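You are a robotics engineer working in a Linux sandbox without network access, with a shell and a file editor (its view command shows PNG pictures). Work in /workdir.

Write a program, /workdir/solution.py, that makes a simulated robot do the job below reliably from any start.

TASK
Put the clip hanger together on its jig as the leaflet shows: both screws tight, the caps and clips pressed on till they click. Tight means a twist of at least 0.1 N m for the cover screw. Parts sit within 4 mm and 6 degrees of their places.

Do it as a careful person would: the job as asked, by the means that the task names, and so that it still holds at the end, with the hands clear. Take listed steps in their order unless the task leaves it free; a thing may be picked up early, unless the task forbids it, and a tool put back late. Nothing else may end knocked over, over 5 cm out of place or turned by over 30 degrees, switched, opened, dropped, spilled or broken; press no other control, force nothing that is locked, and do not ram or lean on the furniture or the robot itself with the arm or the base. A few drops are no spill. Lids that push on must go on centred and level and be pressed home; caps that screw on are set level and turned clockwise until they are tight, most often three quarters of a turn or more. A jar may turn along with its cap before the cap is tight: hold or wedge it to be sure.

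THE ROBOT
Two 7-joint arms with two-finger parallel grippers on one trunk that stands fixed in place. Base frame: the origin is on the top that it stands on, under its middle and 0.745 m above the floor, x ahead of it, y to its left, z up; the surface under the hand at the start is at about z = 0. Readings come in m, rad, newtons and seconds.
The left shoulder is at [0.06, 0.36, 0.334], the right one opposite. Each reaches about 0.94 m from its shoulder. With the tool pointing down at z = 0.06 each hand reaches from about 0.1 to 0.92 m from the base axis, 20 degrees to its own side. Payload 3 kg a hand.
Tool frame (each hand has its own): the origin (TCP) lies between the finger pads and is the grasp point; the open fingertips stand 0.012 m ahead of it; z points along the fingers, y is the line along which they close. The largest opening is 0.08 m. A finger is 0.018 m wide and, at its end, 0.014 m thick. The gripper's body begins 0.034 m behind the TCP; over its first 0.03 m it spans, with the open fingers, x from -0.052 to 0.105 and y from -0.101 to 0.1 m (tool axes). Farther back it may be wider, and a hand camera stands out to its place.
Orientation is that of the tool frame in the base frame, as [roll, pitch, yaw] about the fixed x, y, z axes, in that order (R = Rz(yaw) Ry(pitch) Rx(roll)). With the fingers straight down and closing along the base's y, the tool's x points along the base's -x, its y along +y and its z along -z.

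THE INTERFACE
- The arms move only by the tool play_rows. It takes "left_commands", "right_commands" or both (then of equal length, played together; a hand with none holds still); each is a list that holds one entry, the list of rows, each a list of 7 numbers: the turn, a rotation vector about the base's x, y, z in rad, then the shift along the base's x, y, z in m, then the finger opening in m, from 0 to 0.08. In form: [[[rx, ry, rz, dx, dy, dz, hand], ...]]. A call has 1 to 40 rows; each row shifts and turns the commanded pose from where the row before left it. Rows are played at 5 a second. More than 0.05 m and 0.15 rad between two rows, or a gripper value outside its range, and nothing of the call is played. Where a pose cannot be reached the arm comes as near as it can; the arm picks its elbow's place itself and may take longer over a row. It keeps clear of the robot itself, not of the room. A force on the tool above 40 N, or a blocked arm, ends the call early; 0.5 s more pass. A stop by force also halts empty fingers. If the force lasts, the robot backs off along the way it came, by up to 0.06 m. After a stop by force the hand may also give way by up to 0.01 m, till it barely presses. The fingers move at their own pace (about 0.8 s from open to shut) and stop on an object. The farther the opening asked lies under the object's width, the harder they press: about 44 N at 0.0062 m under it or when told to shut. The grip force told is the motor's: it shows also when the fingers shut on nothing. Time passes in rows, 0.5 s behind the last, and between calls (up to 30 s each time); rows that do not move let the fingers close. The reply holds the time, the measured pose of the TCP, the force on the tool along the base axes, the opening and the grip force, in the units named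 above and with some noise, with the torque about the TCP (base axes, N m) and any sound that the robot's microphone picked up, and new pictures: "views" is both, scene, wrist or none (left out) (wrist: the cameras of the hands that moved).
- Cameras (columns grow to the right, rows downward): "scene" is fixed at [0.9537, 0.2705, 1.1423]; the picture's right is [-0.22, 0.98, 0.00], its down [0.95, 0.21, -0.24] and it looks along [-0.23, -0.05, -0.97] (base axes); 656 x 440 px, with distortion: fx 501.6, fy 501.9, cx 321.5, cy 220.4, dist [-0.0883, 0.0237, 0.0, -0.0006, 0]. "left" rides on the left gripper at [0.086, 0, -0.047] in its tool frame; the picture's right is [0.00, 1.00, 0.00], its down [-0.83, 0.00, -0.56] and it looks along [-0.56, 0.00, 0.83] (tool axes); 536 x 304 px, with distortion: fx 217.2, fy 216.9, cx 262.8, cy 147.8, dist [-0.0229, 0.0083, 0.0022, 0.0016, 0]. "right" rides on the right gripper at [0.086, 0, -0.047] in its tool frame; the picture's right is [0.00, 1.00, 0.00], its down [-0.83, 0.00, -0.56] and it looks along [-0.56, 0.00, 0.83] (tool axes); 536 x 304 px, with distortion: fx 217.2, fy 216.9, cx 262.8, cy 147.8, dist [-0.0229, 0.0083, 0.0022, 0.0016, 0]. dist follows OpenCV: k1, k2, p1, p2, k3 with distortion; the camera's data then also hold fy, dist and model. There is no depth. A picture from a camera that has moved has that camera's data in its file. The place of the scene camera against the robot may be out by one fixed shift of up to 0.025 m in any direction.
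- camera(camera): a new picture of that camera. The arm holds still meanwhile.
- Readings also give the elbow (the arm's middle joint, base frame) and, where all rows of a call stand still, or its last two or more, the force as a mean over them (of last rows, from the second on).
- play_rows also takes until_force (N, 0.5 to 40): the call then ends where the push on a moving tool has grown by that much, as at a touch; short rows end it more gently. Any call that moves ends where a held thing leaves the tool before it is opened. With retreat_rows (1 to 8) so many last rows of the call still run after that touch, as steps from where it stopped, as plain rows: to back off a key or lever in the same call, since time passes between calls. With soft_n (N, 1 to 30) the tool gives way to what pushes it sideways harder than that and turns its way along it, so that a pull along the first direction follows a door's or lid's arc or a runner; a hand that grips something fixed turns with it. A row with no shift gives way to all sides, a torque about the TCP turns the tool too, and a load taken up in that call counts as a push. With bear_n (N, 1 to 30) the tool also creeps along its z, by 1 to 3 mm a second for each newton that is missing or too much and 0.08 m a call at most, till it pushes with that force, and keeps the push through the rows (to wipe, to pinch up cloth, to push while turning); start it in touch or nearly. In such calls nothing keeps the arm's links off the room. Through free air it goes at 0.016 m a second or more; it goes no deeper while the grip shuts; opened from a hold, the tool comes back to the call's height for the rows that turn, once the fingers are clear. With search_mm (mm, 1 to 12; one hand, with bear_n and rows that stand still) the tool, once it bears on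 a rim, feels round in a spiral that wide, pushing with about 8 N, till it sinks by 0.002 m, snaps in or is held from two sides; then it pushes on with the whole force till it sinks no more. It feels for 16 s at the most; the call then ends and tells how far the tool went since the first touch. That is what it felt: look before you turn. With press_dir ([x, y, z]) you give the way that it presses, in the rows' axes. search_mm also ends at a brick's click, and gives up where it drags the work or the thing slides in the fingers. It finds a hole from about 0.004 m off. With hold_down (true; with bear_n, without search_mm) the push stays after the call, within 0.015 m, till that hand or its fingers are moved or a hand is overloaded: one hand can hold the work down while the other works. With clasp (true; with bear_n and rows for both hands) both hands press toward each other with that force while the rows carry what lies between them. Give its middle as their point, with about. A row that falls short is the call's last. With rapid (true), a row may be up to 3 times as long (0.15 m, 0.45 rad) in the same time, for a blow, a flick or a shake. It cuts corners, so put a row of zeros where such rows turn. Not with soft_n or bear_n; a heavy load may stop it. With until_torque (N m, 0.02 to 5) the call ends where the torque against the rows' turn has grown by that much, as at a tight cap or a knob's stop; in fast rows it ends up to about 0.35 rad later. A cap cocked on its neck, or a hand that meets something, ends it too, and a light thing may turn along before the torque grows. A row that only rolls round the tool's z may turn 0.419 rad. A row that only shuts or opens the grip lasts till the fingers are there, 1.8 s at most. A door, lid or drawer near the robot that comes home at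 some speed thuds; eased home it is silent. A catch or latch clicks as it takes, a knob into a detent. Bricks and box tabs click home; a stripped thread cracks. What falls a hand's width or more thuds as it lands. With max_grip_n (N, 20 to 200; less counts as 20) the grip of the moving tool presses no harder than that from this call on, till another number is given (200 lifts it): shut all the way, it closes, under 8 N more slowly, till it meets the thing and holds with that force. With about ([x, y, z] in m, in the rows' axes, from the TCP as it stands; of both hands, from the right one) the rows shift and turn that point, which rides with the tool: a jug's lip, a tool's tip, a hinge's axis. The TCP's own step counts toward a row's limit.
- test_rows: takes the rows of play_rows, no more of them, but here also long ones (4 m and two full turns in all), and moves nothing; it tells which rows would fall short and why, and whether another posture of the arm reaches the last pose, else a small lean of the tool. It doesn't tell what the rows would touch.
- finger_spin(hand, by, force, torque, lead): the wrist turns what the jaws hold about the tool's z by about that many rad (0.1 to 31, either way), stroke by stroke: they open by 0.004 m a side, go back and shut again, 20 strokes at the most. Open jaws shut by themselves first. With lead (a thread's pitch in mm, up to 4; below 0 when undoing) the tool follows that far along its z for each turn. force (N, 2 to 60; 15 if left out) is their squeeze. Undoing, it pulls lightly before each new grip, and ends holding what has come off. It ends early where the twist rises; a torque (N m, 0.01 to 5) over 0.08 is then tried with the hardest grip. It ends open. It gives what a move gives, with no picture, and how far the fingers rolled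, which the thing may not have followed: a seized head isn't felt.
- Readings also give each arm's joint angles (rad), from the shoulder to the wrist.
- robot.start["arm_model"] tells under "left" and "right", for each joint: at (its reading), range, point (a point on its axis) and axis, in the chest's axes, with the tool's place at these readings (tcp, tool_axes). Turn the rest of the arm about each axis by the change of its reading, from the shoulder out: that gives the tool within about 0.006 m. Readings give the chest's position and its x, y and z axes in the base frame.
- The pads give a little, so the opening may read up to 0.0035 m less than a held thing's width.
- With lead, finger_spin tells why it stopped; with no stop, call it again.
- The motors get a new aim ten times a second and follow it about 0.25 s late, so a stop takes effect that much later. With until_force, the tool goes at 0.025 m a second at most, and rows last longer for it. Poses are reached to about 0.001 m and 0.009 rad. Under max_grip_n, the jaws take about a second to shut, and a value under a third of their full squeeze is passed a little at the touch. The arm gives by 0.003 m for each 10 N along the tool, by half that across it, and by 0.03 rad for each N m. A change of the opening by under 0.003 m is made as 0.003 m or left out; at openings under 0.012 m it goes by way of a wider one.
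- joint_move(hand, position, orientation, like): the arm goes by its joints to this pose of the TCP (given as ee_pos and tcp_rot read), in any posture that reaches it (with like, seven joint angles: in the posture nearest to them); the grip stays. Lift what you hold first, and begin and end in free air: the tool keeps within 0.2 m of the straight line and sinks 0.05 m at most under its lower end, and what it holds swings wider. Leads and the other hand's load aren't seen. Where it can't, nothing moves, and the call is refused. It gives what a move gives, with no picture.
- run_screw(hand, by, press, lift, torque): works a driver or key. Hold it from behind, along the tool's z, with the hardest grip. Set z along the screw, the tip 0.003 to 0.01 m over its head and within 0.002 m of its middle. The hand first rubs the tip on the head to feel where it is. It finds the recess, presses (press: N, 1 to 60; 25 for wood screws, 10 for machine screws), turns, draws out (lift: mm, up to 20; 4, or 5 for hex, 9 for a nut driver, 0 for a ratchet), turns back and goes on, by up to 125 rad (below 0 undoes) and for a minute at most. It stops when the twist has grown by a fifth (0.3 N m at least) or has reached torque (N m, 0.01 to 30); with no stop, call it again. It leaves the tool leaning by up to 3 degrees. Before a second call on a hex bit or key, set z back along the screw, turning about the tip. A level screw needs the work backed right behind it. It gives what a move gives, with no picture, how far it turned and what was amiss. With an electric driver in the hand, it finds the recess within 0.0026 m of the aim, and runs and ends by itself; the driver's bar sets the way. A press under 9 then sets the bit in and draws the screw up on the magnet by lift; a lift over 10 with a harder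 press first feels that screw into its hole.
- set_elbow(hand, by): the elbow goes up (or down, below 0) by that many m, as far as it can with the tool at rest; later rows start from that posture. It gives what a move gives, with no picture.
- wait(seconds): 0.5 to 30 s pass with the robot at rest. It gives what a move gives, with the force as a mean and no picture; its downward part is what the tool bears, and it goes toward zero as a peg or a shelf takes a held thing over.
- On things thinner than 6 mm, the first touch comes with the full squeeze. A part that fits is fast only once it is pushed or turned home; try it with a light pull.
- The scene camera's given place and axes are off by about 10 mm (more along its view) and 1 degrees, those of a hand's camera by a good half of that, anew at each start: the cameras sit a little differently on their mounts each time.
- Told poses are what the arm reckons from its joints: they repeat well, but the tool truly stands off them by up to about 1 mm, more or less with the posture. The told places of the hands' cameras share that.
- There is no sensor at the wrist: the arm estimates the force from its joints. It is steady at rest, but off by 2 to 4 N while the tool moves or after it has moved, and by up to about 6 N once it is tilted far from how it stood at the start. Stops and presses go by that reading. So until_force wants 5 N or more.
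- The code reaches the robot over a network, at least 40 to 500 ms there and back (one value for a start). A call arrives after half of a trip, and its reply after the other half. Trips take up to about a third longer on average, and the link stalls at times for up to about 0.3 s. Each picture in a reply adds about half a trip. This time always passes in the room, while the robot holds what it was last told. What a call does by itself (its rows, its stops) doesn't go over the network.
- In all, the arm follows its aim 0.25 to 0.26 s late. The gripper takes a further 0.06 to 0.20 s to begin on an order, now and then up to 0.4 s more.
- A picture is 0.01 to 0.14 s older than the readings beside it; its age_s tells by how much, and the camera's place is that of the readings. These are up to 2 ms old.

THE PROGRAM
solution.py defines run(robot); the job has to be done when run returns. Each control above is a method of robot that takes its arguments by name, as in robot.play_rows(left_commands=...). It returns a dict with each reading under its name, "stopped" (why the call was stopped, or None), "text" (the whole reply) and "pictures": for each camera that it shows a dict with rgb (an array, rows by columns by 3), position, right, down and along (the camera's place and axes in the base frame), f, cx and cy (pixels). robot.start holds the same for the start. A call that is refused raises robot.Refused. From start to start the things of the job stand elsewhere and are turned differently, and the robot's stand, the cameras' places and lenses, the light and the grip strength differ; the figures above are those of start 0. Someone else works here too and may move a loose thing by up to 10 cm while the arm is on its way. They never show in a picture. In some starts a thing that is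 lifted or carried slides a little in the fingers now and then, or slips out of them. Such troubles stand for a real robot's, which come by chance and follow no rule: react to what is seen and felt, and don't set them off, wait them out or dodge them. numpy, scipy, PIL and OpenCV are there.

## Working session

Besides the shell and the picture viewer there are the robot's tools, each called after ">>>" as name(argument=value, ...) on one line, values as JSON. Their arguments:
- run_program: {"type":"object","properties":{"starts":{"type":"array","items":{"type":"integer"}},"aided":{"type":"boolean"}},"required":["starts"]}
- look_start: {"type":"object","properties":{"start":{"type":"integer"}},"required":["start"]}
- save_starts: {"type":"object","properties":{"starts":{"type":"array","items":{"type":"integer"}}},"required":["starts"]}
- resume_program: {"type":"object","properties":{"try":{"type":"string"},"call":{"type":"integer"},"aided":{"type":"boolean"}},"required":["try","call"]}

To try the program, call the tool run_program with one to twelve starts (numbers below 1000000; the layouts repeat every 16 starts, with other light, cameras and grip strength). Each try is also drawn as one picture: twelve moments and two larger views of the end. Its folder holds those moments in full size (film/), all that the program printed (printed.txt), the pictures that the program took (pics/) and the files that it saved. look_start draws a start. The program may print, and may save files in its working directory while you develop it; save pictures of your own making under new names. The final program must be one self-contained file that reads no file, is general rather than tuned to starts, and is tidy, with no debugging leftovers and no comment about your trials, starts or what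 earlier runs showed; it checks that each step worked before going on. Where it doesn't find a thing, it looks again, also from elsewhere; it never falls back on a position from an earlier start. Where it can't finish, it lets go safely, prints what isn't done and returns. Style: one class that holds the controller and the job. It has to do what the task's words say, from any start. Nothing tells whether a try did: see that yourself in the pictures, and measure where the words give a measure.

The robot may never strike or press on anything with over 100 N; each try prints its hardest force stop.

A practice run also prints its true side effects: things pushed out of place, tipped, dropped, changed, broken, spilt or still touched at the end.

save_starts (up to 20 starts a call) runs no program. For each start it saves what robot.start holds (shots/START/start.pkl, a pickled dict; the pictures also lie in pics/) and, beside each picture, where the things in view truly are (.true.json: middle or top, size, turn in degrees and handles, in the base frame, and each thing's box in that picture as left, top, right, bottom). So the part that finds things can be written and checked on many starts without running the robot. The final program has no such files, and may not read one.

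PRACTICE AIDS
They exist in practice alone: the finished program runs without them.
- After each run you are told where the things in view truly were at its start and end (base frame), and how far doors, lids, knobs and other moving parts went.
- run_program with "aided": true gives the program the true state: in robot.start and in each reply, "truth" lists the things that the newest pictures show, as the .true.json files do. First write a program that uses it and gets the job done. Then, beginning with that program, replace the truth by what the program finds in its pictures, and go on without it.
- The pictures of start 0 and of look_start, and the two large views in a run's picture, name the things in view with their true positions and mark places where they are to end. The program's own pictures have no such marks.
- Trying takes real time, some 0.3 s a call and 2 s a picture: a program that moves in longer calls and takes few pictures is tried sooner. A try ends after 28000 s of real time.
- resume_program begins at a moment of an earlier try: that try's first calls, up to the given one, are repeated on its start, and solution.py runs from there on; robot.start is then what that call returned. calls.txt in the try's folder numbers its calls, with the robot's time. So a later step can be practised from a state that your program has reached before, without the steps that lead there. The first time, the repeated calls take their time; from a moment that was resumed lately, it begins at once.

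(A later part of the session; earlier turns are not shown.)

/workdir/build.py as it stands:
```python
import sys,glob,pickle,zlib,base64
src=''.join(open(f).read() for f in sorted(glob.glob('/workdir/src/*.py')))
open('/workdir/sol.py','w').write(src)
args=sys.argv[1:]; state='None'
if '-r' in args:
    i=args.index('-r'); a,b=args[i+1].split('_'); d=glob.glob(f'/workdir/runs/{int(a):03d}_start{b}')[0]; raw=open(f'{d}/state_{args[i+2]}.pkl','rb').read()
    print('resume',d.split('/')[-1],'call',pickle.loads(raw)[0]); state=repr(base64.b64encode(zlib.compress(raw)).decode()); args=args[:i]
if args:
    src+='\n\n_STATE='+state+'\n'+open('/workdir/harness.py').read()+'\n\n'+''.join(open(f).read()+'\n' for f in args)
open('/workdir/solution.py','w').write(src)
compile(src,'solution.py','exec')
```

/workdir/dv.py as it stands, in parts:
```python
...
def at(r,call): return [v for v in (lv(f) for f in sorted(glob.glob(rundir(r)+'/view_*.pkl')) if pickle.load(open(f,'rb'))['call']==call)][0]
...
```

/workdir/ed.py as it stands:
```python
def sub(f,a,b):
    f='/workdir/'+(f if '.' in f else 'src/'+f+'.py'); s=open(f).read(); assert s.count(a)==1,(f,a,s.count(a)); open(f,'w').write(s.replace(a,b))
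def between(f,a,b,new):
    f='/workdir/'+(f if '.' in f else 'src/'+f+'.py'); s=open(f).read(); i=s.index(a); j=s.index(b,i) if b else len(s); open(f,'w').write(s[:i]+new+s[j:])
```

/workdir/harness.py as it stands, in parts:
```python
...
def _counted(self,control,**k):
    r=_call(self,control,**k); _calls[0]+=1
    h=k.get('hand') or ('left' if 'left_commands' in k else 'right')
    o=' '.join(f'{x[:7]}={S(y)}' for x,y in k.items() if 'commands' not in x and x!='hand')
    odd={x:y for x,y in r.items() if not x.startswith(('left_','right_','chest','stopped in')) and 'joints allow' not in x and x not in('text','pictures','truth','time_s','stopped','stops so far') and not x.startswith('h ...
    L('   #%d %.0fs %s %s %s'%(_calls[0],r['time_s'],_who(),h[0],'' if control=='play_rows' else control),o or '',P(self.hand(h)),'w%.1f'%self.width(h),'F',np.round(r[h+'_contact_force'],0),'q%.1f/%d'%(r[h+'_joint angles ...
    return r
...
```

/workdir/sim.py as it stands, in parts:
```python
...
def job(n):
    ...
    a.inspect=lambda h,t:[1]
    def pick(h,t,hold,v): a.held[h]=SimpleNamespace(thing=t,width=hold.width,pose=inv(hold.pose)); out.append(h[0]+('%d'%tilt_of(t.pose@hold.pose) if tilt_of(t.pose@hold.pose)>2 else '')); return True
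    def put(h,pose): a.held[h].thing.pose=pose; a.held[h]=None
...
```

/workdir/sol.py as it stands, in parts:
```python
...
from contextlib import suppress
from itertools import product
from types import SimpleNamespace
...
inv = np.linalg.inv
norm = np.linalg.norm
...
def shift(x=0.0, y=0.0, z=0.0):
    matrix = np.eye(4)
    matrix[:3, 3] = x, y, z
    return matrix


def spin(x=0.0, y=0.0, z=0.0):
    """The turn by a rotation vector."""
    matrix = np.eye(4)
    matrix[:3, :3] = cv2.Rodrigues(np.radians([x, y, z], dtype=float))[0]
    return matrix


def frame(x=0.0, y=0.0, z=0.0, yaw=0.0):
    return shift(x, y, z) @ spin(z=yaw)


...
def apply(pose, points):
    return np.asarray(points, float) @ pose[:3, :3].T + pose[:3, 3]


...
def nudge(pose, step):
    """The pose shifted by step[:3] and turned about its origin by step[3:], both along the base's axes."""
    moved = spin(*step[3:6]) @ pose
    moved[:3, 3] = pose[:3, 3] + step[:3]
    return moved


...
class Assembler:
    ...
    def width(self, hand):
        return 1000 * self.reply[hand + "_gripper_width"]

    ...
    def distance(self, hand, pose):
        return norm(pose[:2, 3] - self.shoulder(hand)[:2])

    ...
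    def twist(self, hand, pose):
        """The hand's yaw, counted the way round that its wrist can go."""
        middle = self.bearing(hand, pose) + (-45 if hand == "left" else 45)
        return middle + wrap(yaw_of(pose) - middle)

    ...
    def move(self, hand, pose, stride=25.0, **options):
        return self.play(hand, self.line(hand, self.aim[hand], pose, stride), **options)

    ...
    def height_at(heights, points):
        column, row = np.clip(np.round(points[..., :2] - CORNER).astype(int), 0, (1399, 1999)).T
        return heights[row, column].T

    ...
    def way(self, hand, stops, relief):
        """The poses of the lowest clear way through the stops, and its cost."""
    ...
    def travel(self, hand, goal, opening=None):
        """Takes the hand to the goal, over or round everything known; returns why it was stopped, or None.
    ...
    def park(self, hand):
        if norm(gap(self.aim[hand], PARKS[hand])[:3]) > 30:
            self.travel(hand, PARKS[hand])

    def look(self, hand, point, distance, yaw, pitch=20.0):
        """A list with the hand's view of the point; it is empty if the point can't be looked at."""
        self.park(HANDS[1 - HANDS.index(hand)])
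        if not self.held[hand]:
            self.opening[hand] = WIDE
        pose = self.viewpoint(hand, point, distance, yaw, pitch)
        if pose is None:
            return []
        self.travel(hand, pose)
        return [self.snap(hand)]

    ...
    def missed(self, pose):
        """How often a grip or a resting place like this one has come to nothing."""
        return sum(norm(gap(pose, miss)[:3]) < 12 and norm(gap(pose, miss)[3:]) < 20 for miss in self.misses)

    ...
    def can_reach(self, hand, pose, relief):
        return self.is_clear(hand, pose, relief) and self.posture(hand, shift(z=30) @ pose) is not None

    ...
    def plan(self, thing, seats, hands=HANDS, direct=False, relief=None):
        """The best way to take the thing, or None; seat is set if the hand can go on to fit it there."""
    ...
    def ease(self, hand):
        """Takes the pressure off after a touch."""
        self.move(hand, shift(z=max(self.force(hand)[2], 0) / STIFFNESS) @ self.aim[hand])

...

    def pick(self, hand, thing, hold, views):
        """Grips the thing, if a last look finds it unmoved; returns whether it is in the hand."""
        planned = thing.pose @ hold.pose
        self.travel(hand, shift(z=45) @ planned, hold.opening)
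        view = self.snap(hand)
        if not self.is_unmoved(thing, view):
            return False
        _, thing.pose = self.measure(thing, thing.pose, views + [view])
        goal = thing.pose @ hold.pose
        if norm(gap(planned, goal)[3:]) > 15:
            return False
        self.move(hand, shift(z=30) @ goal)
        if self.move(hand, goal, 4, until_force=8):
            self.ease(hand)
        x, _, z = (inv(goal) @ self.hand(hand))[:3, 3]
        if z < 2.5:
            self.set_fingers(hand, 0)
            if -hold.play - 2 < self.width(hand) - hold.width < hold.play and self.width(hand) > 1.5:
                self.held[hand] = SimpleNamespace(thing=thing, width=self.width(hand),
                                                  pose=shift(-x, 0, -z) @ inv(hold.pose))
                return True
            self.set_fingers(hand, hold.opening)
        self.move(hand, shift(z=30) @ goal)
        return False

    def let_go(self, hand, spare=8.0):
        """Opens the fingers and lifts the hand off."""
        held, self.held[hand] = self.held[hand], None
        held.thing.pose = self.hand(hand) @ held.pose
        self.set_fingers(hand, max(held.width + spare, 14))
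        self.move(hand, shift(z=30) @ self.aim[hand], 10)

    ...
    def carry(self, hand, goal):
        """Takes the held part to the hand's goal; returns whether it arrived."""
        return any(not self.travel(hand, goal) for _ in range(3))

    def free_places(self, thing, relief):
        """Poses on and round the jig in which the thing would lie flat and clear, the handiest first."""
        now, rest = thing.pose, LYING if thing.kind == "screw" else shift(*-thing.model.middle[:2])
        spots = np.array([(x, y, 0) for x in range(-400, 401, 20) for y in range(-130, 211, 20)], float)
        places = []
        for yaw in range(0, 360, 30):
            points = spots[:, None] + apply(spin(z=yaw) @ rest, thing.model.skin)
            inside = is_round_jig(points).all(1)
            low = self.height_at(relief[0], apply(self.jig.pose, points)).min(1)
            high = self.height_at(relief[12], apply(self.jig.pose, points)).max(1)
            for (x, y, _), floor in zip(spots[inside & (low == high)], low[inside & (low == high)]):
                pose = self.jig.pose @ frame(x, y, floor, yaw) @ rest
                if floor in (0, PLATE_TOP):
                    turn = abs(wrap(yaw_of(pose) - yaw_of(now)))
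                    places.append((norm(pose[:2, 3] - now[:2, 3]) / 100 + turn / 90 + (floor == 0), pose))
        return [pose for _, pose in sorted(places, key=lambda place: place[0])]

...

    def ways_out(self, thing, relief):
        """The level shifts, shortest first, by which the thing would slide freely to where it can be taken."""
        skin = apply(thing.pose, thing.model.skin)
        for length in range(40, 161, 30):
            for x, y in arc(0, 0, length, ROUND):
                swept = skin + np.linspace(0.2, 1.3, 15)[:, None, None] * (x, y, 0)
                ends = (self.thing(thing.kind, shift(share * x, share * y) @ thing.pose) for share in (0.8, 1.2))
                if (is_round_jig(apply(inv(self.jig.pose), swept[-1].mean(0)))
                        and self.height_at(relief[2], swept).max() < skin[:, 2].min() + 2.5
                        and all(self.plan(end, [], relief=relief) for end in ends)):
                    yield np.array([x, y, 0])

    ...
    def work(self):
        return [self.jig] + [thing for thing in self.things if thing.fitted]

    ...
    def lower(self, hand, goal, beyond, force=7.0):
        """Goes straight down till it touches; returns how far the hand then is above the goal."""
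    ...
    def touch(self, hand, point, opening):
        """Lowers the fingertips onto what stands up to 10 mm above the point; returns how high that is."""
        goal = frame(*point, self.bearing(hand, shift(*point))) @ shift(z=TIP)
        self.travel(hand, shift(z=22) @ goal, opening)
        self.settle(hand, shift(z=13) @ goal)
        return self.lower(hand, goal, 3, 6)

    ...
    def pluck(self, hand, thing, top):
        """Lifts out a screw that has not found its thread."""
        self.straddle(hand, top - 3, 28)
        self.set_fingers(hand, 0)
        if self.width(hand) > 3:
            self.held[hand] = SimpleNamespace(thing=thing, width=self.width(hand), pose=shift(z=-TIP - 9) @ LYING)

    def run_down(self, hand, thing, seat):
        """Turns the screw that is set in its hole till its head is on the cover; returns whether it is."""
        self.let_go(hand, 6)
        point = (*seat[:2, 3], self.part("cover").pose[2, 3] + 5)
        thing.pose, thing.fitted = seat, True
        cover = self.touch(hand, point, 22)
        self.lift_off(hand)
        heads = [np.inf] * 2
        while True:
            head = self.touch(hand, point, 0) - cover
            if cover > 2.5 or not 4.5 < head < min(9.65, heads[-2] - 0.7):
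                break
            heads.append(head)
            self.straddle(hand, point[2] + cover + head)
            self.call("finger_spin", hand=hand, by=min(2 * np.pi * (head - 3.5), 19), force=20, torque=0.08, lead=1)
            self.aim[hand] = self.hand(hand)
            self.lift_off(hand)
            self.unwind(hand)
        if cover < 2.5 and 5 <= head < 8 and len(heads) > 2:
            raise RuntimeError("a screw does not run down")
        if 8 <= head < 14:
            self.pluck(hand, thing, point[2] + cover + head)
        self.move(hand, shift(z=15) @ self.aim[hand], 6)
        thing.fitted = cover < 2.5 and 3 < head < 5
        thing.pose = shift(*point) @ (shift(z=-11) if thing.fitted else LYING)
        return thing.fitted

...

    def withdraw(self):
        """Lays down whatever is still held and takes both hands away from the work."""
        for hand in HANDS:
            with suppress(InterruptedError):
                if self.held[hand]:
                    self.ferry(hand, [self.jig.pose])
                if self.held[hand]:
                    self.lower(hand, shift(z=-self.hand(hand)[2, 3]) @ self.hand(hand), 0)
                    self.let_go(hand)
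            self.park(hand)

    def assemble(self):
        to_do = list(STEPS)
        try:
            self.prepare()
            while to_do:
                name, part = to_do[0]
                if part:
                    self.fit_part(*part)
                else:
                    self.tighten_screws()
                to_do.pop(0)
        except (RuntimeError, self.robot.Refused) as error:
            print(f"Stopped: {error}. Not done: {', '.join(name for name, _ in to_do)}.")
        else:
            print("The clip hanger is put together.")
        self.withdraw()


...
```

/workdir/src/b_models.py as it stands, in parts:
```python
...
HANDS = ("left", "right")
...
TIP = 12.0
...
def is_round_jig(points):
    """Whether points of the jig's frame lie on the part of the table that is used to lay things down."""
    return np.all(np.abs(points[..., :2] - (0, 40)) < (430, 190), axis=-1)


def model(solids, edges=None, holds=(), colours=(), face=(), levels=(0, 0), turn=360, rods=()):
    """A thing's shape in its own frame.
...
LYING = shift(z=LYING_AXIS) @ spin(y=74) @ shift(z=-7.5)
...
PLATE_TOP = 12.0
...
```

```bash
cd /workdir && cat lg.sh ls.sh; grep -n "STEP\|STATE\|^pick\|^insert\|^take\|^ferry\|^run_down\|out of reach\|force on\|blocked" runs/047_start249/log.txt | cut -c1-210
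```

```text
#!/bin/bash
# lg.sh RUN_START [from-pattern] [n] [exclude] [width]   (exclude 'q' = only traces, no calls)
d=$(ls -d /workdir/runs/$(printf %03d ${1%_*})_start${1#*_})
x="${4:-spot|  fit|raiseelbow|travel|settle|ease |setfing}"
[ "$x" = q ] && x='^  '
sed -n "/${2:-.}/,\$p" $d/log.txt | grep -vE "$x" | sed -E 's/ +/ /g; s/row [0-9]+ \((left|right) hand\): //; s/views=wrist //; s/until_//g; s/\.00//g; s/, approached as far as the arm can//; s/.(stops so far|hardest press)[^}]*//' | cut -c1-${5:-170} | head -${3:-60}
#!/bin/bash
# ls.sh RUN_START from to : one short token per call
d=$(ls -d /workdir/runs/$(printf %03d ${1%_*})_start${1#*_})
python3 - $d/log.txt $2 $3 <<'P'
import sys,re
o=[];last=None
for l in open(sys.argv[1]):
    l=re.sub(r"'stops so far[^}]*|\{'the (left|right) tool went.*",'',l).replace('{}','')
    m=re.match(r'\s+#(\d+) \d+s (\w+) (\w) .*?\((\S+) (\S+) (\S+) y(\S+) t(\S+)\) w(\S+) F \[.*?\](?: q\S+)?(.*)',l)
    if not m or not int(sys.argv[2])<=int(m[1])<=int(sys.argv[3]): continue
    if m[2] in('travel','raiseelbow','settle','ease','setfingers','aimat','liftoff','straddle','park') and not re.search('blocked|left the|above',m[10]): continue
    k=m[2]+m[3]; t='%d,%d,%.1f/%d/%d'%tuple(float(m[i]) for i in range(4,9))+('!'+re.sub(r'row \d+ \(\w+ hand\): ','',m[10]).strip()[:22] if m[10].strip() else '')
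    if k==last:
        if m[2] in('survey','press','tighten','calibrate'): continue
        o.append(t)
    else: o.append('| #%s %s %s'%(m[1],k,t))
    last=k
print(' '.join(o))
P
1:STEP yoke
2:   #135 281s raiseelbow r set_elbow by=0.30 (552.5 -411.1 188.5 y-0.1 t19.9) w79.9 F [-2. -0.  0.] q-0.2/623  {'right hand out of reach, approached as far as the arm can': 'row 1'}
19:   #141 294s raiseelbow r set_elbow by=0.30 (460.2 -382.3 65.8 y163.7 t0.1) w47.9 F [-0.  1. -1.] q0.3/626  {'right hand out of reach, approached as far as the arm can': 'row 1'}
28:pick right yoke(460.8 -383.3 8.0 y163.6 t0.0) {spot=(0.0 0.0 0.5 y0.0 t0.0) opening=48 pose=(0.0 0.0 12.5 y0.0 t0.0) cost=0.57} [v35] -> True 
29:take yoke [(414.4 20.1 12.0 y90.0 t0.0) (414.4 20.1 12.0 y-90.0 t0.0)] -> [right (414.4 20.1 12.0 y90.0 t0.0)] 
48:insert right (414.4 20.1 12.0 y90.0 t0.0) 5 -> True 
58:STATE yoke 159
59:STEP hook
61:   #161 332s raiseelbow r set_elbow by=0.30 (319.0 -469.4 66.2 y-31.5 t20.1) w79.6 F [-1.  2.  1.] q-0.6/645  {'right hand out of reach, approached as far as the arm can': 'row 1'}
72:   #163 336s raiseelbow r set_elbow by=0.30 (319.0 -469.5 66.1 y-31.5 t20.1) w79.6 F [-1.  2.  1.] q-0.6/645  {'right hand out of reach, approached as far as the arm can': 'row 1'}
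74:   #165 341s raiseelbow r set_elbow by=0.30 (406.0 -472.6 68.6 y-78.2 t15.2) w29.9 F [-3.  1. -1.] q-0.6/632  {'right hand out of reach, approached as far as the arm can': 'row 1'}
76:   #167 345s raiseelbow r set_elbow by=0.30 (278.4 -476.2 64.1 y-124.9 t23.7) w29.9 F [-1. -0.  0.] q-0.7/653  {'right hand out of reach, approached as far as the arm can': 'row 1'}
84:pick right hook(268.3 -487.8 1.2 y-35.4 t3.0) {spot=(0.0 16.0 3.0 y-90.0 t0.0) opening=30 pose=(-0.0 16.6 17.4 y-90.0 t20.0) cost=2.57} [v40] -> True 
85:   #172 351s raiseelbow r set_elbow by=0.30 (279.2 -475.2 19.4 y-125.0 t22.9) w15.5 F [-3.  0.  2.] q-0.5/623  {'right hand out of reach, approached as far as the arm can': 'row 1'}
87:   #174 357s raiseelbow r set_elbow by=0.30 (341.6 -475.1 57.3 y-72.2 t22.1) w15.5 F [-3.  1. -0.] q-0.5/640  {'right hand out of reach, approached as far as the arm can': 'row 1'}
89:   #176 360s raiseelbow r set_elbow by=0.30 (404.7 -474.2 82.1 y-18.7 t21.4) w15.5 F [-2. -0. -1.] q-0.4/641  {'right hand out of reach, approached as far as the arm can': 'row 1'}
91:   #178 364s raiseelbow r set_elbow by=0.30 (475.0 -472.9 92.7 y42.1 t20.9) w15.5 F [-2.  0. -1.] q-0.4/630  {'right hand out of reach, approached as far as the arm can': 'row 1'}
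94:   #181 369s raiseelbow r set_elbow by=0.30 (458.0 -225.7 68.7 y148.8 t20.2) w15.5 F [ 0. -0. -1.] q-1.2/552  {'right hand out of reach, approached as far as the arm can': 'row 1'}
95:   #182 370s travel r   (454.8 -195.8 68.9 y161.0 t20.3) w15.5 F [-2. -1. -1.] q-1.3/473  {'right hand out of reach, approached as far as the arm can': "row 2 (row 2: the arm would meet the robot's body; sho
96:   #183 371s raiseelbow r set_elbow by=0.30 (454.7 -195.9 68.8 y160.9 t20.2) w15.5 F [-2. -1. -1.] q-1.3/473  {'right hand out of reach, approached as far as the arm can': 'row 1'}
97:   #184 372s travel r   (454.7 -195.9 68.8 y160.9 t20.2) w15.5 F [-2. -1. -1.] q-1.3/473  {'right hand out of reach, approached as far as the arm can': "row 2 (row 2: the arm would meet the robot's body; sho
98:   #185 373s raiseelbow r set_elbow by=0.30 (454.7 -195.9 68.8 y160.9 t20.2) w15.5 F [-2. -1. -1.] q-1.3/473  {'right hand out of reach, approached as far as the arm can': 'row 1'}
99:   #186 374s travel r   (454.7 -195.9 68.8 y160.9 t20.2) w15.5 F [-2. -1. -1.] q-1.3/473  {'right hand out of reach, approached as far as the arm can': "row 2 (row 2: the arm would meet the robot's body; sho
101:ferry right [(414.2 20.0 16.0 y89.9 t0.0)] -> None 
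102:   #187 376s raiseelbow r set_elbow by=0.30 (454.7 -195.9 68.8 y160.9 t20.2) w15.5 F [-2. -1. -1.] q-1.3/473  {'right hand out of reach, approached as far as the arm can': 'row 1'}
104:   #189 382s raiseelbow r set_elbow by=0.30 (478.7 -359.9 78.4 y114.7 t14.2) w15.5 F [-2.  0. -2.] q-0.7/621  {'right hand out of reach, approached as far as the arm can': 'row 1'}
106:   #191 386s raiseelbow r set_elbow by=0.30 (502.3 -522.6 82.1 y68.0 t10.8) w15.5 F [-1.  1. -0.] q-0.5/608  {'right hand out of reach, approached as far as the arm can': 'row 1'}
108:   #193 389s raiseelbow r set_elbow by=0.30 (426.4 -513.8 67.9 y21.6 t13.0) w15.5 F [-0.  1.  0.] q-0.3/623  {'right hand out of reach, approached as far as the arm can': 'row 1'}
110:   #195 393s raiseelbow r set_elbow by=0.30 (321.0 -469.6 63.4 y-31.7 t19.9) w15.5 F [-0. -1. -1.] q-0.4/644  {'right hand out of reach, approached as far as the arm can': 'row 1'}
125:   #197 399s raiseelbow r set_elbow by=0.30 (321.0 -469.6 63.4 y-31.7 t19.9) w15.5 F [ 0. -1. -1.] q-0.4/644  {'right hand out of reach, approached as far as the arm can': 'row 1'}
127:   #199 402s raiseelbow r set_elbow by=0.30 (289.5 -450.4 208.9 y-31.7 t19.9) w15.5 F [-0.  0. -1.] q-0.1/645  {'right hand out of reach, approached as far as the arm can': 'row 1'}
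134:   #202 414s raiseelbow r set_elbow by=0.30 (227.7 -473.4 53.3 y10.3 t30.0) w15.5 F [ 0.  0. -0.] q-0.2/647  {'right hand out of reach, approached as far as the arm can': 'row 1'}
144:   #204 418s raiseelbow r set_elbow by=0.30 (227.7 -473.4 53.3 y10.3 t30.0) w15.5 F [ 0. -0. -0.] q-0.2/647  {'right hand out of reach, approached as far as the arm can': 'row 1'}
148:   #208 428s raiseelbow r set_elbow by=0.30 (231.0 -472.3 128.2 y10.4 t40.1) w23.4 F [-0.  0. -1.] q-0.2/659  {'right hand out of reach, approached as far as the arm can': 'row 1'}
150:   #210 433s raiseelbow r set_elbow by=0.30 (236.9 -466.1 53.4 y18.3 t30.1) w79.9 F [0. 0. 2.] q-0.2/647  {'right hand out of reach, approached as far as the arm can': 'row 1'}
160:   #212 437s raiseelbow r set_elbow by=0.30 (236.9 -466.1 53.4 y18.3 t30.1) w79.9 F [ 0. -0.  2.] q-0.2/647  {'right hand out of reach, approached as far as the arm can': 'row 1'}
162:   #214 442s raiseelbow r set_elbow by=0.30 (231.5 -472.5 64.1 y5.8 t27.4) w30.2 F [ 1. -1.  1.] q-0.2/653  {'right hand out of reach, approached as far as the arm can': 'row 1'}
170:pick right hook(235.0 -472.4 0.9 y95.4 t2.9) {spot=(0.0 5.0 3.0 y-90.0 t0.0) opening=30 pose=(0.0 3.3 17.9 y-90.0 t30.0) cost=4.57} [v45] -> True 
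171:   #219 448s raiseelbow r set_elbow by=0.30 (230.5 -473.6 19.2 y5.3 t27.4) w15.5 F [-0.  1.  1.] q-0.2/628  {'right hand out of reach, approached as far as the arm can': 'row 1'}
173:   #221 456s raiseelbow r set_elbow by=0.30 (424.8 -80.2 44.7 y0.0 t29.8) w15.5 F [-0. -0.  1.] q0.3/569  {'right hand out of reach, approached as far as the arm can': 'row 1'}
179:ferry right [(414.2 20.0 16.0 y89.9 t0.0)] -> None 
180:   #226 463s raiseelbow r set_elbow by=0.30 (424.3 -80.2 60.9 y0.0 t29.9) w23.4 F [-0. -1. -1.] q0.3/577  {'right hand out of reach, approached as far as the arm can': 'row 1'}
182:   #228 466s raiseelbow r set_elbow by=0.30 (402.8 -74.2 74.7 y47.2 t15.3) w79.9 F [ 1. -1.  0.] q0.4/606  {'right hand out of reach, approached as far as the arm can': 'row 1'}
184:   #230 470s raiseelbow r set_elbow by=0.30 (381.5 -69.2 67.9 y94.4 t7.1) w79.9 F [ 0. -0. -0.] q0.4/615  {'right hand out of reach, approached as far as the arm can': 'row 1'}
186:   #232 473s raiseelbow r set_elbow by=0.30 (357.1 -62.9 71.2 y147.2 t20.1) w79.9 F [0. 0. 1.] q0.4/622  {'right hand out of reach, approached as far as the arm can': 'row 1'}
196:   #234 477s raiseelbow r set_elbow by=0.30 (357.1 -62.9 71.2 y147.2 t20.1) w79.9 F [0. 0. 1.] q0.4/622  {'right hand out of reach, approached as far as the arm can': 'row 1'}
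198:   #236 480s raiseelbow r set_elbow by=0.30 (374.7 -68.8 96.9 y98.2 t14.4) w29.9 F [-1.  0.  0.] q0.3/633  {'right hand out of reach, approached as far as the arm can': 'row 1'}
200:   #238 483s raiseelbow r set_elbow by=0.30 (391.8 -74.2 71.8 y49.2 t8.7) w29.9 F [-1.  1.  0.] q0.2/619  {'right hand out of reach, approached as far as the arm can': 'row 1'}
202:   #240 486s raiseelbow r set_elbow by=0.30 (409.2 -79.5 71.7 y0.1 t3.1) w29.9 F [-1. -0.  0.] q0.2/617  {'right hand out of reach, approached as far as the arm can': 'row 1'}
210:pick right hook(427.3 -79.9 13.5 y89.9 t3.1) {spot=(0.0 16.0 3.0 y-90.0 t0.0) opening=30 pose=(0.0 16.0 15.0 y-90.0 t0.0) cost=0.57} [v47] -> True 
211:take hook [(414.2 20.0 16.0 y89.9 t0.0)] -> [right (414.2 20.0 16.0 y89.9 t0.0)] 
213:   #246 495s raiseelbow r set_elbow by=0.30 (397.6 20.3 66.4 y-0.2 t0.2) w15.5 F [-0. -0. -0.] q0.3/592  {'right hand out of reach, approached as far as the arm can': 'row 1'}
230:insert right (414.2 20.0 16.0 y89.9 t0.0) 12 -> True 
233:   #256 511s raiseelbow r set_elbow by=0.30 (397.9 20.2 61.3 y-0.3 t0.3) w21.2 F [-1. -0. -1.] q0.3/590  {'right hand out of reach, approached as far as the arm can': 'row 1'}
235:   #258 514s raiseelbow r set_elbow by=0.30 (416.1 20.7 113.8 y-0.1 t19.8) w79.6 F [-0. -1. -0.] q0.1/596  {'right hand out of reach, approached as far as the arm can': 'row 1'}
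242:STATE hook 259
243:STEP rightarm
245:   #261 522s raiseelbow r set_elbow by=0.30 (431.3 -479.1 321.0 y0.0 t0.4) w79.6 F [-1. -1.  0.] q-0.2/651  {'right hand out of reach, approached as far as the arm can': 'row 1'}
246:   #262 523s raiseelbow l set_elbow by=0.30 (430.7 619.7 319.5 y0.1 t0.1) w79.9 F [-1. -1.  2.] q-0.3/660  {'left hand out of reach, approached as far as the arm can': 'row 1'}
248:   #264 528s raiseelbow l set_elbow by=0.30 (499.2 262.9 97.9 y-14.6 t20.1) w79.9 F [-1.  2.  0.] q0.2/611  {'left hand out of reach, approached as far as the arm can': 'row 1'}
260:   #266 531s raiseelbow l set_elbow by=0.30 (499.2 262.9 97.9 y-14.6 t20.1) w79.9 F [-1.  2.  0.] q0.2/611  {'left hand out of reach, approached as far as the arm can': 'row 1'}
262:   #268 535s raiseelbow l set_elbow by=0.30 (470.2 269.5 87.8 y-63.8 t13.8) w50.0 F [-1.  1.  0.] q0.3/624  {'left hand out of reach, approached as far as the arm can': 'row 1'}
264:   #270 538s raiseelbow l set_elbow by=0.30 (441.3 277.1 76.0 y-112.9 t7.1) w50.0 F [-0. -0.  0.] q0.4/632  {'left hand out of reach, approached as far as the arm can': 'row 1'}
266:   #272 542s raiseelbow l set_elbow by=0.30 (408.5 285.2 60.4 y-169.1 t0.3) w50.0 F [-0. -0.  2.] q0.4/631  {'left hand out of reach, approached as far as the arm can': 'row 1'}
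275:pick left right arm(373.5 279.0 0.0 y11.0 t0.0) {spot=(35.0 -1.0 4.0 y180.0 t0.0) opening=50 pose=(35.0 -1.0 16.0 y180.0 t0.0) cost=0.57} [v52] -> True 
276:take right arm [(414.2 20.2 16.0 y89.8 t0.0)] -> [left (414.2 20.2 16.0 y89.8 t0.0)] 
278:   #278 551s raiseelbow l set_elbow by=0.30 (412.0 169.7 53.1 y-129.5 t0.1) w35.6 F [1. 2. 0.] q0.3/619  {'left hand out of reach, approached as far as the arm can': 'row 1'}
280:   #280 554s raiseelbow l set_elbow by=0.30 (416.2 55.8 74.0 y-90.4 t0.2) w35.6 F [-1. -1. -0.] q0.2/612  {'left hand out of reach, approached as far as the arm can': 'row 1'}
299:insert left (414.2 20.2 16.0 y89.8 t0.0) 19 -> True 
302:   #291 572s raiseelbow l set_elbow by=0.30 (414.5 54.3 60.4 y-92.4 t0.3) w41.8 F [-1.  0. -0.] q0.2/604  {'left hand out of reach, approached as far as the arm can': 'row 1'}
304:   #293 576s raiseelbow l set_elbow by=0.30 (432.3 60.9 94.0 y-49.4 t9.4) w79.9 F [-1.  2.  1.] q0.2/613  {'left hand out of reach, approached as far as the arm can': 'row 1'}
313:STATE rightarm 295
314:STEP leftarm
316:   #297 586s raiseelbow l set_elbow by=0.30 (429.6 620.9 320.9 y0.2 t0.3) w79.9 F [0. 0. 1.] q-0.5/656  {'left hand out of reach, approached as far as the arm can': 'row 1'}
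317:   #298 587s raiseelbow r set_elbow by=0.30 (431.4 -478.9 321.0 y0.0 t0.4) w79.6 F [-1. -2.  0.] q-0.2/651  {'right hand out of reach, approached as far as the arm can': 'row 1'}
331:   #302 597s raiseelbow r set_elbow by=0.30 (420.4 -225.0 83.3 y86.7 t10.3) w49.7 F [ 1. -0.  2.] q0.2/635  {'right hand out of reach, approached as far as the arm can': 'row 1'}
333:   #304 601s raiseelbow r set_elbow by=0.30 (370.1 -229.2 60.7 y152.8 t0.4) w49.7 F [0. 0. 1.] q0.3/638  {'right hand out of reach, approached as far as the arm can': 'row 1'}
342:pick right left arm(338.2 -213.6 0.0 y153.2 t0.0) {spot=(-35.0 -1.0 4.0 y0.0 t0.0) opening=50 pose=(-35.0 -1.0 16.0 y0.0 t0.0) cost=0.57} [v57] -> True 
343:take left arm [(414.1 19.6 16.0 y89.7 t0.0)] -> [right (414.1 19.6 16.0 y89.7 t0.0)] 
361:insert right (414.1 19.6 16.0 y89.7 t0.0) 19 -> True 
374:STATE leftarm 321
375:STEP cover
377:   #323 639s raiseelbow r set_elbow by=0.30 (428.4 -481.5 319.9 y-0.0 t0.3) w79.9 F [-1.  0. -0.] q-0.3/648  {'right hand out of reach, approached as far as the arm can': 'row 1'}
378:   #324 640s raiseelbow l set_elbow by=0.30 (429.5 621.2 320.9 y0.2 t0.4) w79.9 F [-0.  1.  1.] q-0.5/657  {'left hand out of reach, approached as far as the arm can': 'row 1'}
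381:   #327 651s raiseelbow l set_elbow by=0.30 (329.8 -353.1 77.7 y-40.2 t10.0) w79.9 F [0. 2. 1.] q0.3/372  {'left hand out of reach, approached as far as the arm can': 'row 1'}
394:   #329 655s raiseelbow l set_elbow by=0.30 (329.8 -353.1 77.7 y-40.2 t10.0) w79.9 F [0. 1. 1.] q0.3/372  {'left hand out of reach, approached as far as the arm can': 'row 1'}
396:   #331 659s raiseelbow l set_elbow by=0.30 (322.4 -349.0 77.9 y-92.3 t9.6) w47.9 F [-1.  0.  1.] q0.3/400  {'left hand out of reach, approached as far as the arm can': 'row 1'}
398:   #333 662s raiseelbow l set_elbow by=0.30 (315.1 -343.3 83.2 y-144.4 t9.7) w47.9 F [0. 1. 0.] q0.4/417  {'left hand out of reach, approached as far as the arm can': 'row 1'}
400:   #335 666s raiseelbow l set_elbow by=0.30 (308.3 -339.2 78.1 y163.5 t10.1) w47.9 F [-0.  2. -0.] q0.3/431  {'left hand out of reach, approached as far as the arm can': 'row 1'}
409:pick left cover(311.4 -339.7 18.0 y163.6 t0.0) {spot=(0.0 0.0 0.5 y0.0 t0.0) opening=48 pose=(2.8 0.0 13.9 y0.0 t10.0) cost=1.57} [v62] -> True 
410:   #340 673s raiseelbow l set_elbow by=0.30 (307.9 -338.5 32.6 y163.5 t10.1) w33.5 F [-0.  2.  0.] q0.3/404  {'left hand out of reach, approached as far as the arm can': 'row 1'}
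412:   #342 676s raiseelbow l set_elbow by=0.30 (381.1 -277.8 28.2 y150.0 t10.2) w33.5 F [-1.  0. -0.] q0.3/427  {'left hand out of reach, approached as far as the arm can': 'row 1'}
418:ferry left [(414.4 19.7 30.0 y90.1 t0.0) (414.4 19.7 30.0 y-89.9 t0.0)] -> None 
419:   #347 683s raiseelbow l set_elbow by=0.30 (380.8 -278.1 44.9 y150.0 t10.2) w41.4 F [-1.  0.  0.] q0.3/437  {'left hand out of reach, approached as far as the arm can': 'row 1'}
423:   #351 692s raiseelbow l set_elbow by=0.30 (417.0 383.1 253.8 y-55.3 t3.0) w41.4 F [-0. -1.  3.] q-0.2/652  {'left hand out of reach, approached as far as the arm can': 'row 1'}
425:   #353 696s raiseelbow l set_elbow by=0.30 (430.1 618.5 318.5 y-0.1 t0.5) w41.4 F [-0. -1.  1.] q-0.4/657  {'left hand out of reach, approached as far as the arm can': 'row 1'}
426:   #354 697s raiseelbow r set_elbow by=0.30 (428.4 -481.5 320.2 y-0.0 t0.2) w79.9 F [-0.  0.  0.] q-0.3/648  {'right hand out of reach, approached as far as the arm can': 'row 1'}
448:pick right cover(384.7 -279.7 -0.0 y150.2 t0.0) {spot=(0.0 0.0 0.5 y180.0 t0.0) opening=48 pose=(0.0 0.0 12.5 y180.0 t0.0) cost=0.57} [v64] -> True 
449:take cover [(414.4 19.7 30.0 y90.1 t0.0) (414.4 19.7 30.0 y-89.9 t0.0)] -> [right (414.4 19.7 30.0 y-89.9 t0.0)] 
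452:   #364 717s raiseelbow r set_elbow by=0.30 (414.9 19.5 71.6 y90.0 t0.3) w33.5 F [-1. -1. -0.] q0.4/590  {'right hand out of reach, approached as far as the arm can': 'row 1'}
469:insert right (414.4 19.7 30.0 y-89.9 t0.0) 5 -> True 
472:   #374 732s raiseelbow r set_elbow by=0.30 (415.1 18.6 72.2 y90.3 t0.3) w39.2 F [-0.  0. -1.] q0.4/590  {'right hand out of reach, approached as far as the arm can': 'row 1'}
474:   #376 735s raiseelbow r set_elbow by=0.30 (426.2 18.9 102.0 y45.1 t9.9) w79.6 F [-1. -0. -1.] q0.3/597  {'right hand out of reach, approached as far as the arm can': 'row 1'}
476:   #378 738s raiseelbow r set_elbow by=0.30 (438.0 20.3 123.0 y0.0 t20.1) w79.6 F [-1. -0. -1.] q0.2/589  {'right hand out of reach, approached as far as the arm can': 'row 1'}
484:STATE cover 379
485:STEP screw1
486:   #380 743s raiseelbow r set_elbow by=0.30 (438.0 20.4 123.0 y0.0 t20.1) w79.6 F [-1. -0. -1.] q0.2/589  {'right hand out of reach, approached as far as the arm can': 'row 1'}
491:   #385 754s raiseelbow r set_elbow by=0.30 (568.0 -310.2 45.4 y92.3 t4.9) w79.6 F [-1. -0.  0.] q0.2/581  {'right hand out of reach, approached as far as the arm can': 'row 1'}
499:   #387 756s raiseelbow r set_elbow by=0.30 (568.0 -310.2 45.4 y92.3 t4.9) w79.6 F [-1. -0.  1.] q0.2/581  {'right hand out of reach, approached as far as the arm can': 'row 1'}
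501:   #389 760s raiseelbow r set_elbow by=0.30 (573.0 -324.2 72.8 y38.4 t20.4) w24.8 F [-1.  0.  0.] q0.2/573  {'right hand out of reach, approached as far as the arm can': 'row 1'}
509:pick right screw(560.1 -333.8 2.2 y-21.0 t74.0) {spot=(-1.6 0.0 11.1 y0.0 t29.0) opening=25 pose=(-7.4 0.0 21.6 y0.0 t29.0) cost=0.57} [v69 v70] -> True 
510:take screw [(414.4 43.7 29.2 y90.1 t0.0) (414.4 43.7 29.2 y120.1 t0.0) (414.4 43.7 29.2 y150.1 t0.0) (414.4 43.7 29.2 y-179.9 t0.0) (414.4 43.7 29.2 y-149.9 t0.0) (414.4 43.7 29.2 y-119.9 t0.0)] -> [right (
512:   #396 773s raiseelbow r set_elbow by=0.30 (495.3 -151.7 75.8 y34.4 t31.0) w9.4 F [-0. -1.  0.] q0.4/589  {'right hand out of reach, approached as far as the arm can': 'row 1'}
514:   #398 778s raiseelbow r set_elbow by=0.30 (413.1 37.9 79.7 y90.0 t29.1) w9.4 F [-2. -1. -0.] q0.6/585  {'right hand out of reach, approached as far as the arm can': 'row 1'}
526:insert right (414.4 43.7 29.2 y90.1 t0.0) 6 -> True 
529:   #407 791s raiseelbow r set_elbow by=0.30 (414.6 36.6 82.1 y90.2 t29.0) w15.5 F [-1.  1. -1.] q0.4/593  {'right hand out of reach, approached as far as the arm can': 'row 1'}
531:   #409 796s raiseelbow r set_elbow by=0.30 (413.8 43.0 69.2 y48.7 t0.2) w21.6 F [-1. -1.  0.] q-0.2/584  {'right hand out of reach, approached as far as the arm can': 'row 1'}
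540:   #416 808s raiseelbow r set_elbow by=0.30 (414.8 43.8 59.3 y49.1 t0.4) w21.6 F [-2.  0. -2.] q-0.2/580  {'right hand out of reach, approached as far as the arm can': 'row 1'}
542:   #418 810s raiseelbow r set_elbow by=0.30 (414.7 43.7 69.2 y48.6 t0.4) w0.0 F [-1. -0. -2.] q-0.2/585  {'right hand out of reach, approached as far as the arm can': 'row 1'}
555:   #429 892s raiseelbow r set_elbow by=0.30 (415.1 43.2 62.3 y26.1 t0.4) w20.2 F [-1. -1.  0.] q-0.2/581  {'right hand out of reach, approached as far as the arm can': 'row 1'}
576:run_down right screw(414.4 43.7 24.0 y0.0 t0.0) (414.4 43.7 29.2 y90.1 t0.0) -> True 
577:STATE screw1 445
578:STEP screw2
580:   #447 987s raiseelbow r set_elbow by=0.30 (406.0 -442.1 42.3 y-13.3 t9.8) w79.6 F [-1. -0.  0.] q-0.3/622  {'right hand out of reach, approached as far as the arm can': 'row 1'}
582:   #449 989s raiseelbow r set_elbow by=0.30 (406.0 -442.1 42.3 y-13.4 t9.8) w79.6 F [-1. -0.  0.] q-0.3/622  {'right hand out of reach, approached as far as the arm can': 'row 1'}
584:   #451 992s raiseelbow r set_elbow by=0.30 (392.9 -426.5 67.9 y28.1 t5.9) w79.6 F [ 0. -1. -0.] q-0.2/640  {'right hand out of reach, approached as far as the arm can': 'row 1'}
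586:   #453 996s raiseelbow r set_elbow by=0.30 (377.0 -407.0 54.1 y76.5 t5.0) w79.6 F [-2. -1.  0.] q-0.3/636  {'right hand out of reach, approached as far as the arm can': 'row 1'}
594:   #455 998s raiseelbow r set_elbow by=0.30 (377.0 -407.0 54.1 y76.5 t5.0) w79.6 F [-1. -1.  1.] q-0.3/636  {'right hand out of reach, approached as far as the arm can': 'row 1'}
598:   #459 1008s raiseelbow r set_elbow by=0.30 (372.2 -438.1 68.4 y-89.9 t45.0) w24.8 F [-2.  0.  1.] q-0.3/623  {'right hand out of reach, approached as far as the arm can': 'row 1'}
605:pick right screw(373.9 -420.5 10.2 y-93.0 t74.0) {spot=(-1.6 0.0 11.1 y0.0 t29.0) opening=25 pose=(-7.4 0.0 21.6 y0.0 t29.0) cost=0.57} [v74 v75] -> True 
606:take screw [(414.5 -4.3 29.2 y90.1 t0.0) (414.5 -4.3 29.2 y120.1 t0.0) (414.5 -4.3 29.2 y150.1 t0.0) (414.5 -4.3 29.2 y-179.9 t0.0) (414.5 -4.3 29.2 y-149.9 t0.0) (414.5 -4.3 29.2 y-119.9 t0.0)] -> [right (
607:   #464 1014s raiseelbow r set_elbow by=0.30 (371.4 -438.6 23.1 y-93.0 t45.0) w9.7 F [-1.  0.  1.] q-0.2/596  {'right hand out of reach, approached as far as the arm can': 'row 1'}
610:   #467 1020s raiseelbow r set_elbow by=0.30 (398.1 -164.6 62.2 y24.3 t34.6) w9.7 F [-2. -1. -0.] q0.3/625  {'right hand out of reach, approached as far as the arm can': 'row 1'}
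612:   #469 1024s raiseelbow r set_elbow by=0.30 (413.9 -10.6 81.0 y89.8 t29.0) w9.7 F [-2. -0. -0.] q0.4/604  {'right hand out of reach, approached as far as the arm can': 'row 1'}
625:insert right (414.5 -4.3 29.2 y90.1 t0.0) 6 -> True 
628:   #479 1039s raiseelbow r set_elbow by=0.30 (415.4 -11.9 80.1 y90.2 t28.9) w15.8 F [-2. -0. -1.] q0.4/603  {'right hand out of reach, approached as far as the arm can': 'row 1'}
630:   #481 1043s raiseelbow r set_elbow by=0.30 (414.4 -4.9 69.5 y44.9 t0.3) w21.6 F [-0.  1.  1.] q-0.3/596  {'right hand out of reach, approached as far as the arm can': 'row 1'}
639:   #488 1054s raiseelbow r set_elbow by=0.30 (414.2 -4.8 59.0 y45.5 t0.1) w21.6 F [-1.  0. -2.] q-0.3/589  {'right hand out of reach, approached as far as the arm can': 'row 1'}
641:   #490 1057s raiseelbow r set_elbow by=0.30 (413.6 -4.2 68.5 y45.0 t0.1) w0.0 F [-1. -0. -1.] q-0.3/595  {'right hand out of reach, approached as far as the arm can': 'row 1'}
655:   #502 1141s raiseelbow r set_elbow by=0.30 (416.1 -4.4 62.1 y21.5 t0.7) w20.5 F [-1.  1. -0.] q-0.2/593  {'right hand out of reach, approached as far as the arm can': 'row 1'}
677:run_down right screw(414.5 -4.3 24.0 y0.0 t0.0) (414.5 -4.3 29.2 y90.1 t0.0) -> True 
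678:STATE screw2 519
679:STEP tight
702:   #539 1263s raiseelbow l set_elbow by=0.30 (430.1 618.5 318.5 y-0.1 t0.5) w41.4 F [1. 0. 2.] q-0.4/657  {'left hand out of reach, approached as far as the arm can': 'row 1'}
703:   #540 1270s travel l   (419.6 114.4 107.6 y-35.1 t2.8) w0.0 F [ 5. 25. 11.] q0.2/637  {'left hand out of reach, approached as far as the arm can': 'row 25 (row 25: the arm would meet the other arm; short 
704:   #541 1271s settle l   (422.1 105.5 101.1 y-34.9 t3.3) w0.0 F [-1.  1.  1.] q0.5/632 row 2 (left hand): the force on the tool passed its limit at 48 N (the readings are from after the stop) (hand on the o
705:   #542 1272s settle l   (426.2 97.9 97.9 y-35.2 t2.8) w0.0 F [-2. -0.  0.] q0.5/627 row 3 (left hand): the force on the tool passed its limit at 40 N (the readings are from after the stop) (hand on the oth
713:   #548 1282s tighten l   (416.1 97.3 79.1 y-9.8 t4.6) w20.2 F [-26.   8.   5.] q0.3/622  {'left hand out of reach, approached as far as the arm can': 'row 5 (row 5: the arm would meet the other arm; short 
717:   #552 1286s liftoff l   (415.7 97.5 79.2 y-9.5 t4.8) w20.2 F [-26.   8.   5.] q0.3/622  {'left hand out of reach, approached as far as the arm can': 'row 1 (row 1: the arm would meet the other arm; short 
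718:   #553 1287s raiseelbow l set_elbow by=0.30 (415.7 97.5 79.2 y-9.5 t4.8) w20.2 F [-26.   8.   5.] q0.3/622  {'left hand out of reach, approached as far as the arm can': 'row 1'}
719:   #554 1288s travel l   (416.0 97.4 79.5 y-9.7 t4.7) w0.0 F [-26.   8.   5.] q0.3/622  {'left hand out of reach, approached as far as the arm can': 'row 2 (row 2: the arm would meet the other arm; short by
720:   #555 1289s settle l   (416.5 97.4 79.3 y-9.8 t4.8) w0.0 F [-27.   8.   5.] q0.3/622  {'left hand out of reach, approached as far as the arm can': 'row 1 (row 1: the arm would meet the other arm; short by
721:   #556 1290s settle l   (416.5 97.4 79.3 y-9.8 t4.8) w0.0 F [-27.   7.   5.] q0.3/622  {'left hand out of reach, approached as far as the arm can': 'row 1 (row 1: the arm would meet the other arm; short by
729:   #562 1298s tighten l   (402.3 91.7 73.5 y15.9 t7.8) w20.2 F [-1.  0. -0.] q0.1/621 row 6 (left hand): the force on the tool passed its limit at 49 N (the readings are from after the stop) (hand on the ot
734:   #567 1303s raiseelbow l set_elbow by=0.30 (400.6 91.8 83.8 y17.2 t6.8) w20.2 F [-2.  2. -2.] q0.2/627  {'left hand out of reach, approached as far as the arm can': 'row 1'}
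735:   #568 1306s travel l   (413.7 74.2 79.3 y-8.8 t4.6) w0.0 F [12. 20.  1.] q0.3/618  {'left hand out of reach, approached as far as the arm can': 'row 6 (row 6: the arm would meet the other arm; short by 0.
736:   #569 1306s settle l   (413.5 74.2 79.2 y-8.8 t4.6) w0.0 F [12. 20.  1.] q0.3/618  {'left hand out of reach, approached as far as the arm can': 'row 1 (row 1: the arm would meet the other arm; short by 0.
737:   #570 1307s settle l   (413.5 74.2 79.2 y-8.8 t4.6) w0.0 F [12. 20.  1.] q0.3/618  {'left hand out of reach, approached as far as the arm can': 'row 1 (row 1: the arm would meet the other arm; short by 0.
745:   #576 1316s tighten l   (398.4 68.6 72.8 y25.8 t7.6) w20.2 F [-2. -0. -0.] q0.1/619 row 7 (left hand): the force on the tool passed its limit at 47 N (the readings are from after the stop) (hand on the ot
750:   #581 1321s raiseelbow l set_elbow by=0.30 (397.5 68.5 83.7 y27.1 t6.8) w20.2 F [-3.  0. -1.] q0.2/625  {'left hand out of reach, approached as far as the arm can': 'row 1'}
752:   #583 1328s raiseelbow l set_elbow by=0.30 (430.2 621.0 319.6 y1.3 t0.9) w20.2 F [-1.  0.  0.] q-0.5/657  {'left hand out of reach, approached as far as the arm can': 'row 1'}
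754:   #585 1335s raiseelbow r set_elbow by=0.30 (458.9 -511.4 312.8 y-8.3 t12.1) w20.2 F [-0.  2. -0.] q-0.4/658  {'right hand out of reach, approached as far as the arm can': 'row 1'}
```

```bash
cd /workdir && cat > e1.py <<'E'
from ed import *
sub('g_survey','''    def look(self, hand, point, distance, yaw, pitch=20.0):
        """A list with the hand's view of the point; it is empty if the point can't be looked at."""
        self.park(HANDS[1 - HANDS.index(hand)])
''','''    def make_way(self, hand):
        """Takes the other hand out of this one's way."""
        self.park(HANDS[1 - HANDS.index(hand)])

    def look(self, hand, point, distance, yaw, pitch=20.0):
        """A list with the hand's view of the point; it is empty if the point can't be looked at."""
        self.make_way(hand)
''')
sub('h_pick',"                self.park(HANDS[1 - HANDS.index(hand)])\n","                self.make_way(hand)\n")
sub('i_fit',"""        self.travel(hand, shift(z=22) @ goal, opening)
""","""        self.make_way(hand)
        self.travel(hand, shift(z=22) @ goal, opening)
""")
between('h_pick','    def free_places','    def ways_out','''    def free_places(self, hand, relief):
        """Poses on and round the jig in which the held part would lie flat and clear, the handiest first."""
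        thing, now, grasp = self.held[hand].thing, self.aim[hand], inv(self.held[hand].pose)
        rest = LYING if thing.kind == "screw" else shift(*-thing.model.middle[:2])
        spots = np.array([(x, y, 0) for x in range(-400, 401, 20) for y in range(-130, 211, 20)], float)
        places = []
        for yaw in range(0, 360, 30):
            points = spots[:, None] + apply(spin(z=yaw) @ rest, thing.model.skin)
            low = self.height_at(relief[0], apply(self.jig.pose, points)).min(1)
            high = self.height_at(relief[12], apply(self.jig.pose, points)).max(1)
            free = is_round_jig(points).all(1) & (low == high) & np.isin(low, (0, PLATE_TOP))
            for (x, y, _), floor in zip(spots[free], low[free]):
                pose = self.jig.pose @ frame(x, y, floor, yaw) @ rest
                turn = abs(self.twist(hand, pose @ grasp) - self.twist(hand, now))
                places.append((norm(pose[:2, 3] - thing.pose[:2, 3]) / 100 + turn / 90 + (floor == 0), pose))
        return [pose for _, pose in sorted(places, key=lambda place: place[0])]

    def resting_places(self, hand, seats):
        """Free places from which a hand that reaches the seat can take the held part, if possible so as to suit it."""
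        held, relief = self.held[hand], self.relief()
        kind, doubt = held.thing.kind, 12 if held.thing.kind == "screw" else 3
        fitters = [other for other in HANDS if self.distance(other, seats[0]) < 760]
        for direct, pose in product((True, False), self.free_places(hand, relief)):
            near = [other for other in fitters if self.distance(other, pose) < 730]
            if near and not self.missed(pose) and self.can_reach(hand, pose @ inv(held.pose), relief):
                landings = (self.thing(kind, nudge(pose, (0, 0, 0, 0, 0, turn))) for turn in (0, -doubt, doubt))
                if all(self.plan(landing, seats, near, direct, relief) for landing in landings):
                    yield pose

    def put_down(self, hand, pose):
        goal = pose @ inv(self.held[hand].pose)
        if self.carry(hand, shift(z=14) @ goal):
            if self.move(hand, shift(z=-4) @ goal, 2, until_force=6):
                self.ease(hand)
            self.let_go(hand)

    def ferry(self, hand, seats):
        """Lays the held part down where it can be taken anew, or else where it came from."""
        thing = self.held[hand].thing
        for pose in chain(islice(self.resting_places(hand, seats), 3), [self.held[hand].source]):
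            self.misses.append(pose)
            self.put_down(hand, pose)
            if not self.held[hand]:
                return
        raise RuntimeError(f"the {thing.kind} could not be laid down")

''')
sub('h_pick',"""SimpleNamespace(thing=thing, width=self.width(hand),
                                                  pose""","""SimpleNamespace(thing=thing, width=self.width(hand), source=thing.pose,
                                                  pose""")
sub('i_fit',"""SimpleNamespace(thing=thing, width=self.width(hand), pose=shift(z=-TIP - 9) @ LYING)""","""SimpleNamespace(thing=thing, width=self.width(hand), source=thing.pose,
                                              pose=shift(z=-TIP - 9) @ LYING)""")
sub('a_geometry',"from itertools import product","from itertools import chain, islice, product")
between('j_job','    def withdraw','    def assemble','''    def withdraw(self):
        """Lays down whatever is still held and takes both hands away from the work."""
        for hand in HANDS:
            with suppress(InterruptedError, RuntimeError):
                if self.held[hand]:
                    self.ferry(hand, [self.jig.pose])
            with suppress(InterruptedError):
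                if self.held[hand]:
                    self.lower(hand, shift(z=-self.hand(hand)[2, 3]) @ self.hand(hand), 0)
                    self.let_go(hand)
            self.park(hand)

''')
sub('sim.py',"width=hold.width,","width=hold.width,source=t.pose,")
sub('sim.py',"pose=inv(hold.pose));","pose=inv(hold.pose)); a.aim[h]=t.pose@hold.pose;")
sub('harness.py',"if not x.startswith(('left_','right_','chest','stopped in'))","if not (control=='set_elbow' and 'out of reach' in x) and not x.startswith(('left_','right_','chest','stopped in'))")
E
python3 e1.py && python3 build.py x_dev.py -r 47_249 screw2; grep -n "thing.pose = view.hand @ held.pose" src/*.py
```

```text
resume 047_start249 call 519
src/i_fit.py:44:        held.thing.pose = view.hand @ held.pose
```

```bash
cd /workdir && cat > e1.py <<'E'
from ed import *
between('i_fit','        if self.width(hand) > 3:','    def run_down','''        if self.width(hand) > 3:
            self.note_held(hand, thing, shift(z=-TIP - 9) @ LYING)

''')
between('h_pick','                self.held[hand] = SimpleNamespace(thing=thing, width','                return True','''                self.note_held(hand, thing, shift(-x, 0, -z) @ inv(hold.pose))
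''')
sub('h_pick','    def pick(self','''    def note_held(self, hand, thing, pose):
        """Notes the thing as lying so in the hand's frame, and where it comes from."""
        self.held[hand] = SimpleNamespace(thing=thing, pose=pose, width=self.width(hand), source=self.hand(hand) @ pose)

    def pick(self''')
E
python3 e1.py && python3 build.py x_dev.py -r 47_249 screw2
```

```text
resume 047_start249 call 519
```

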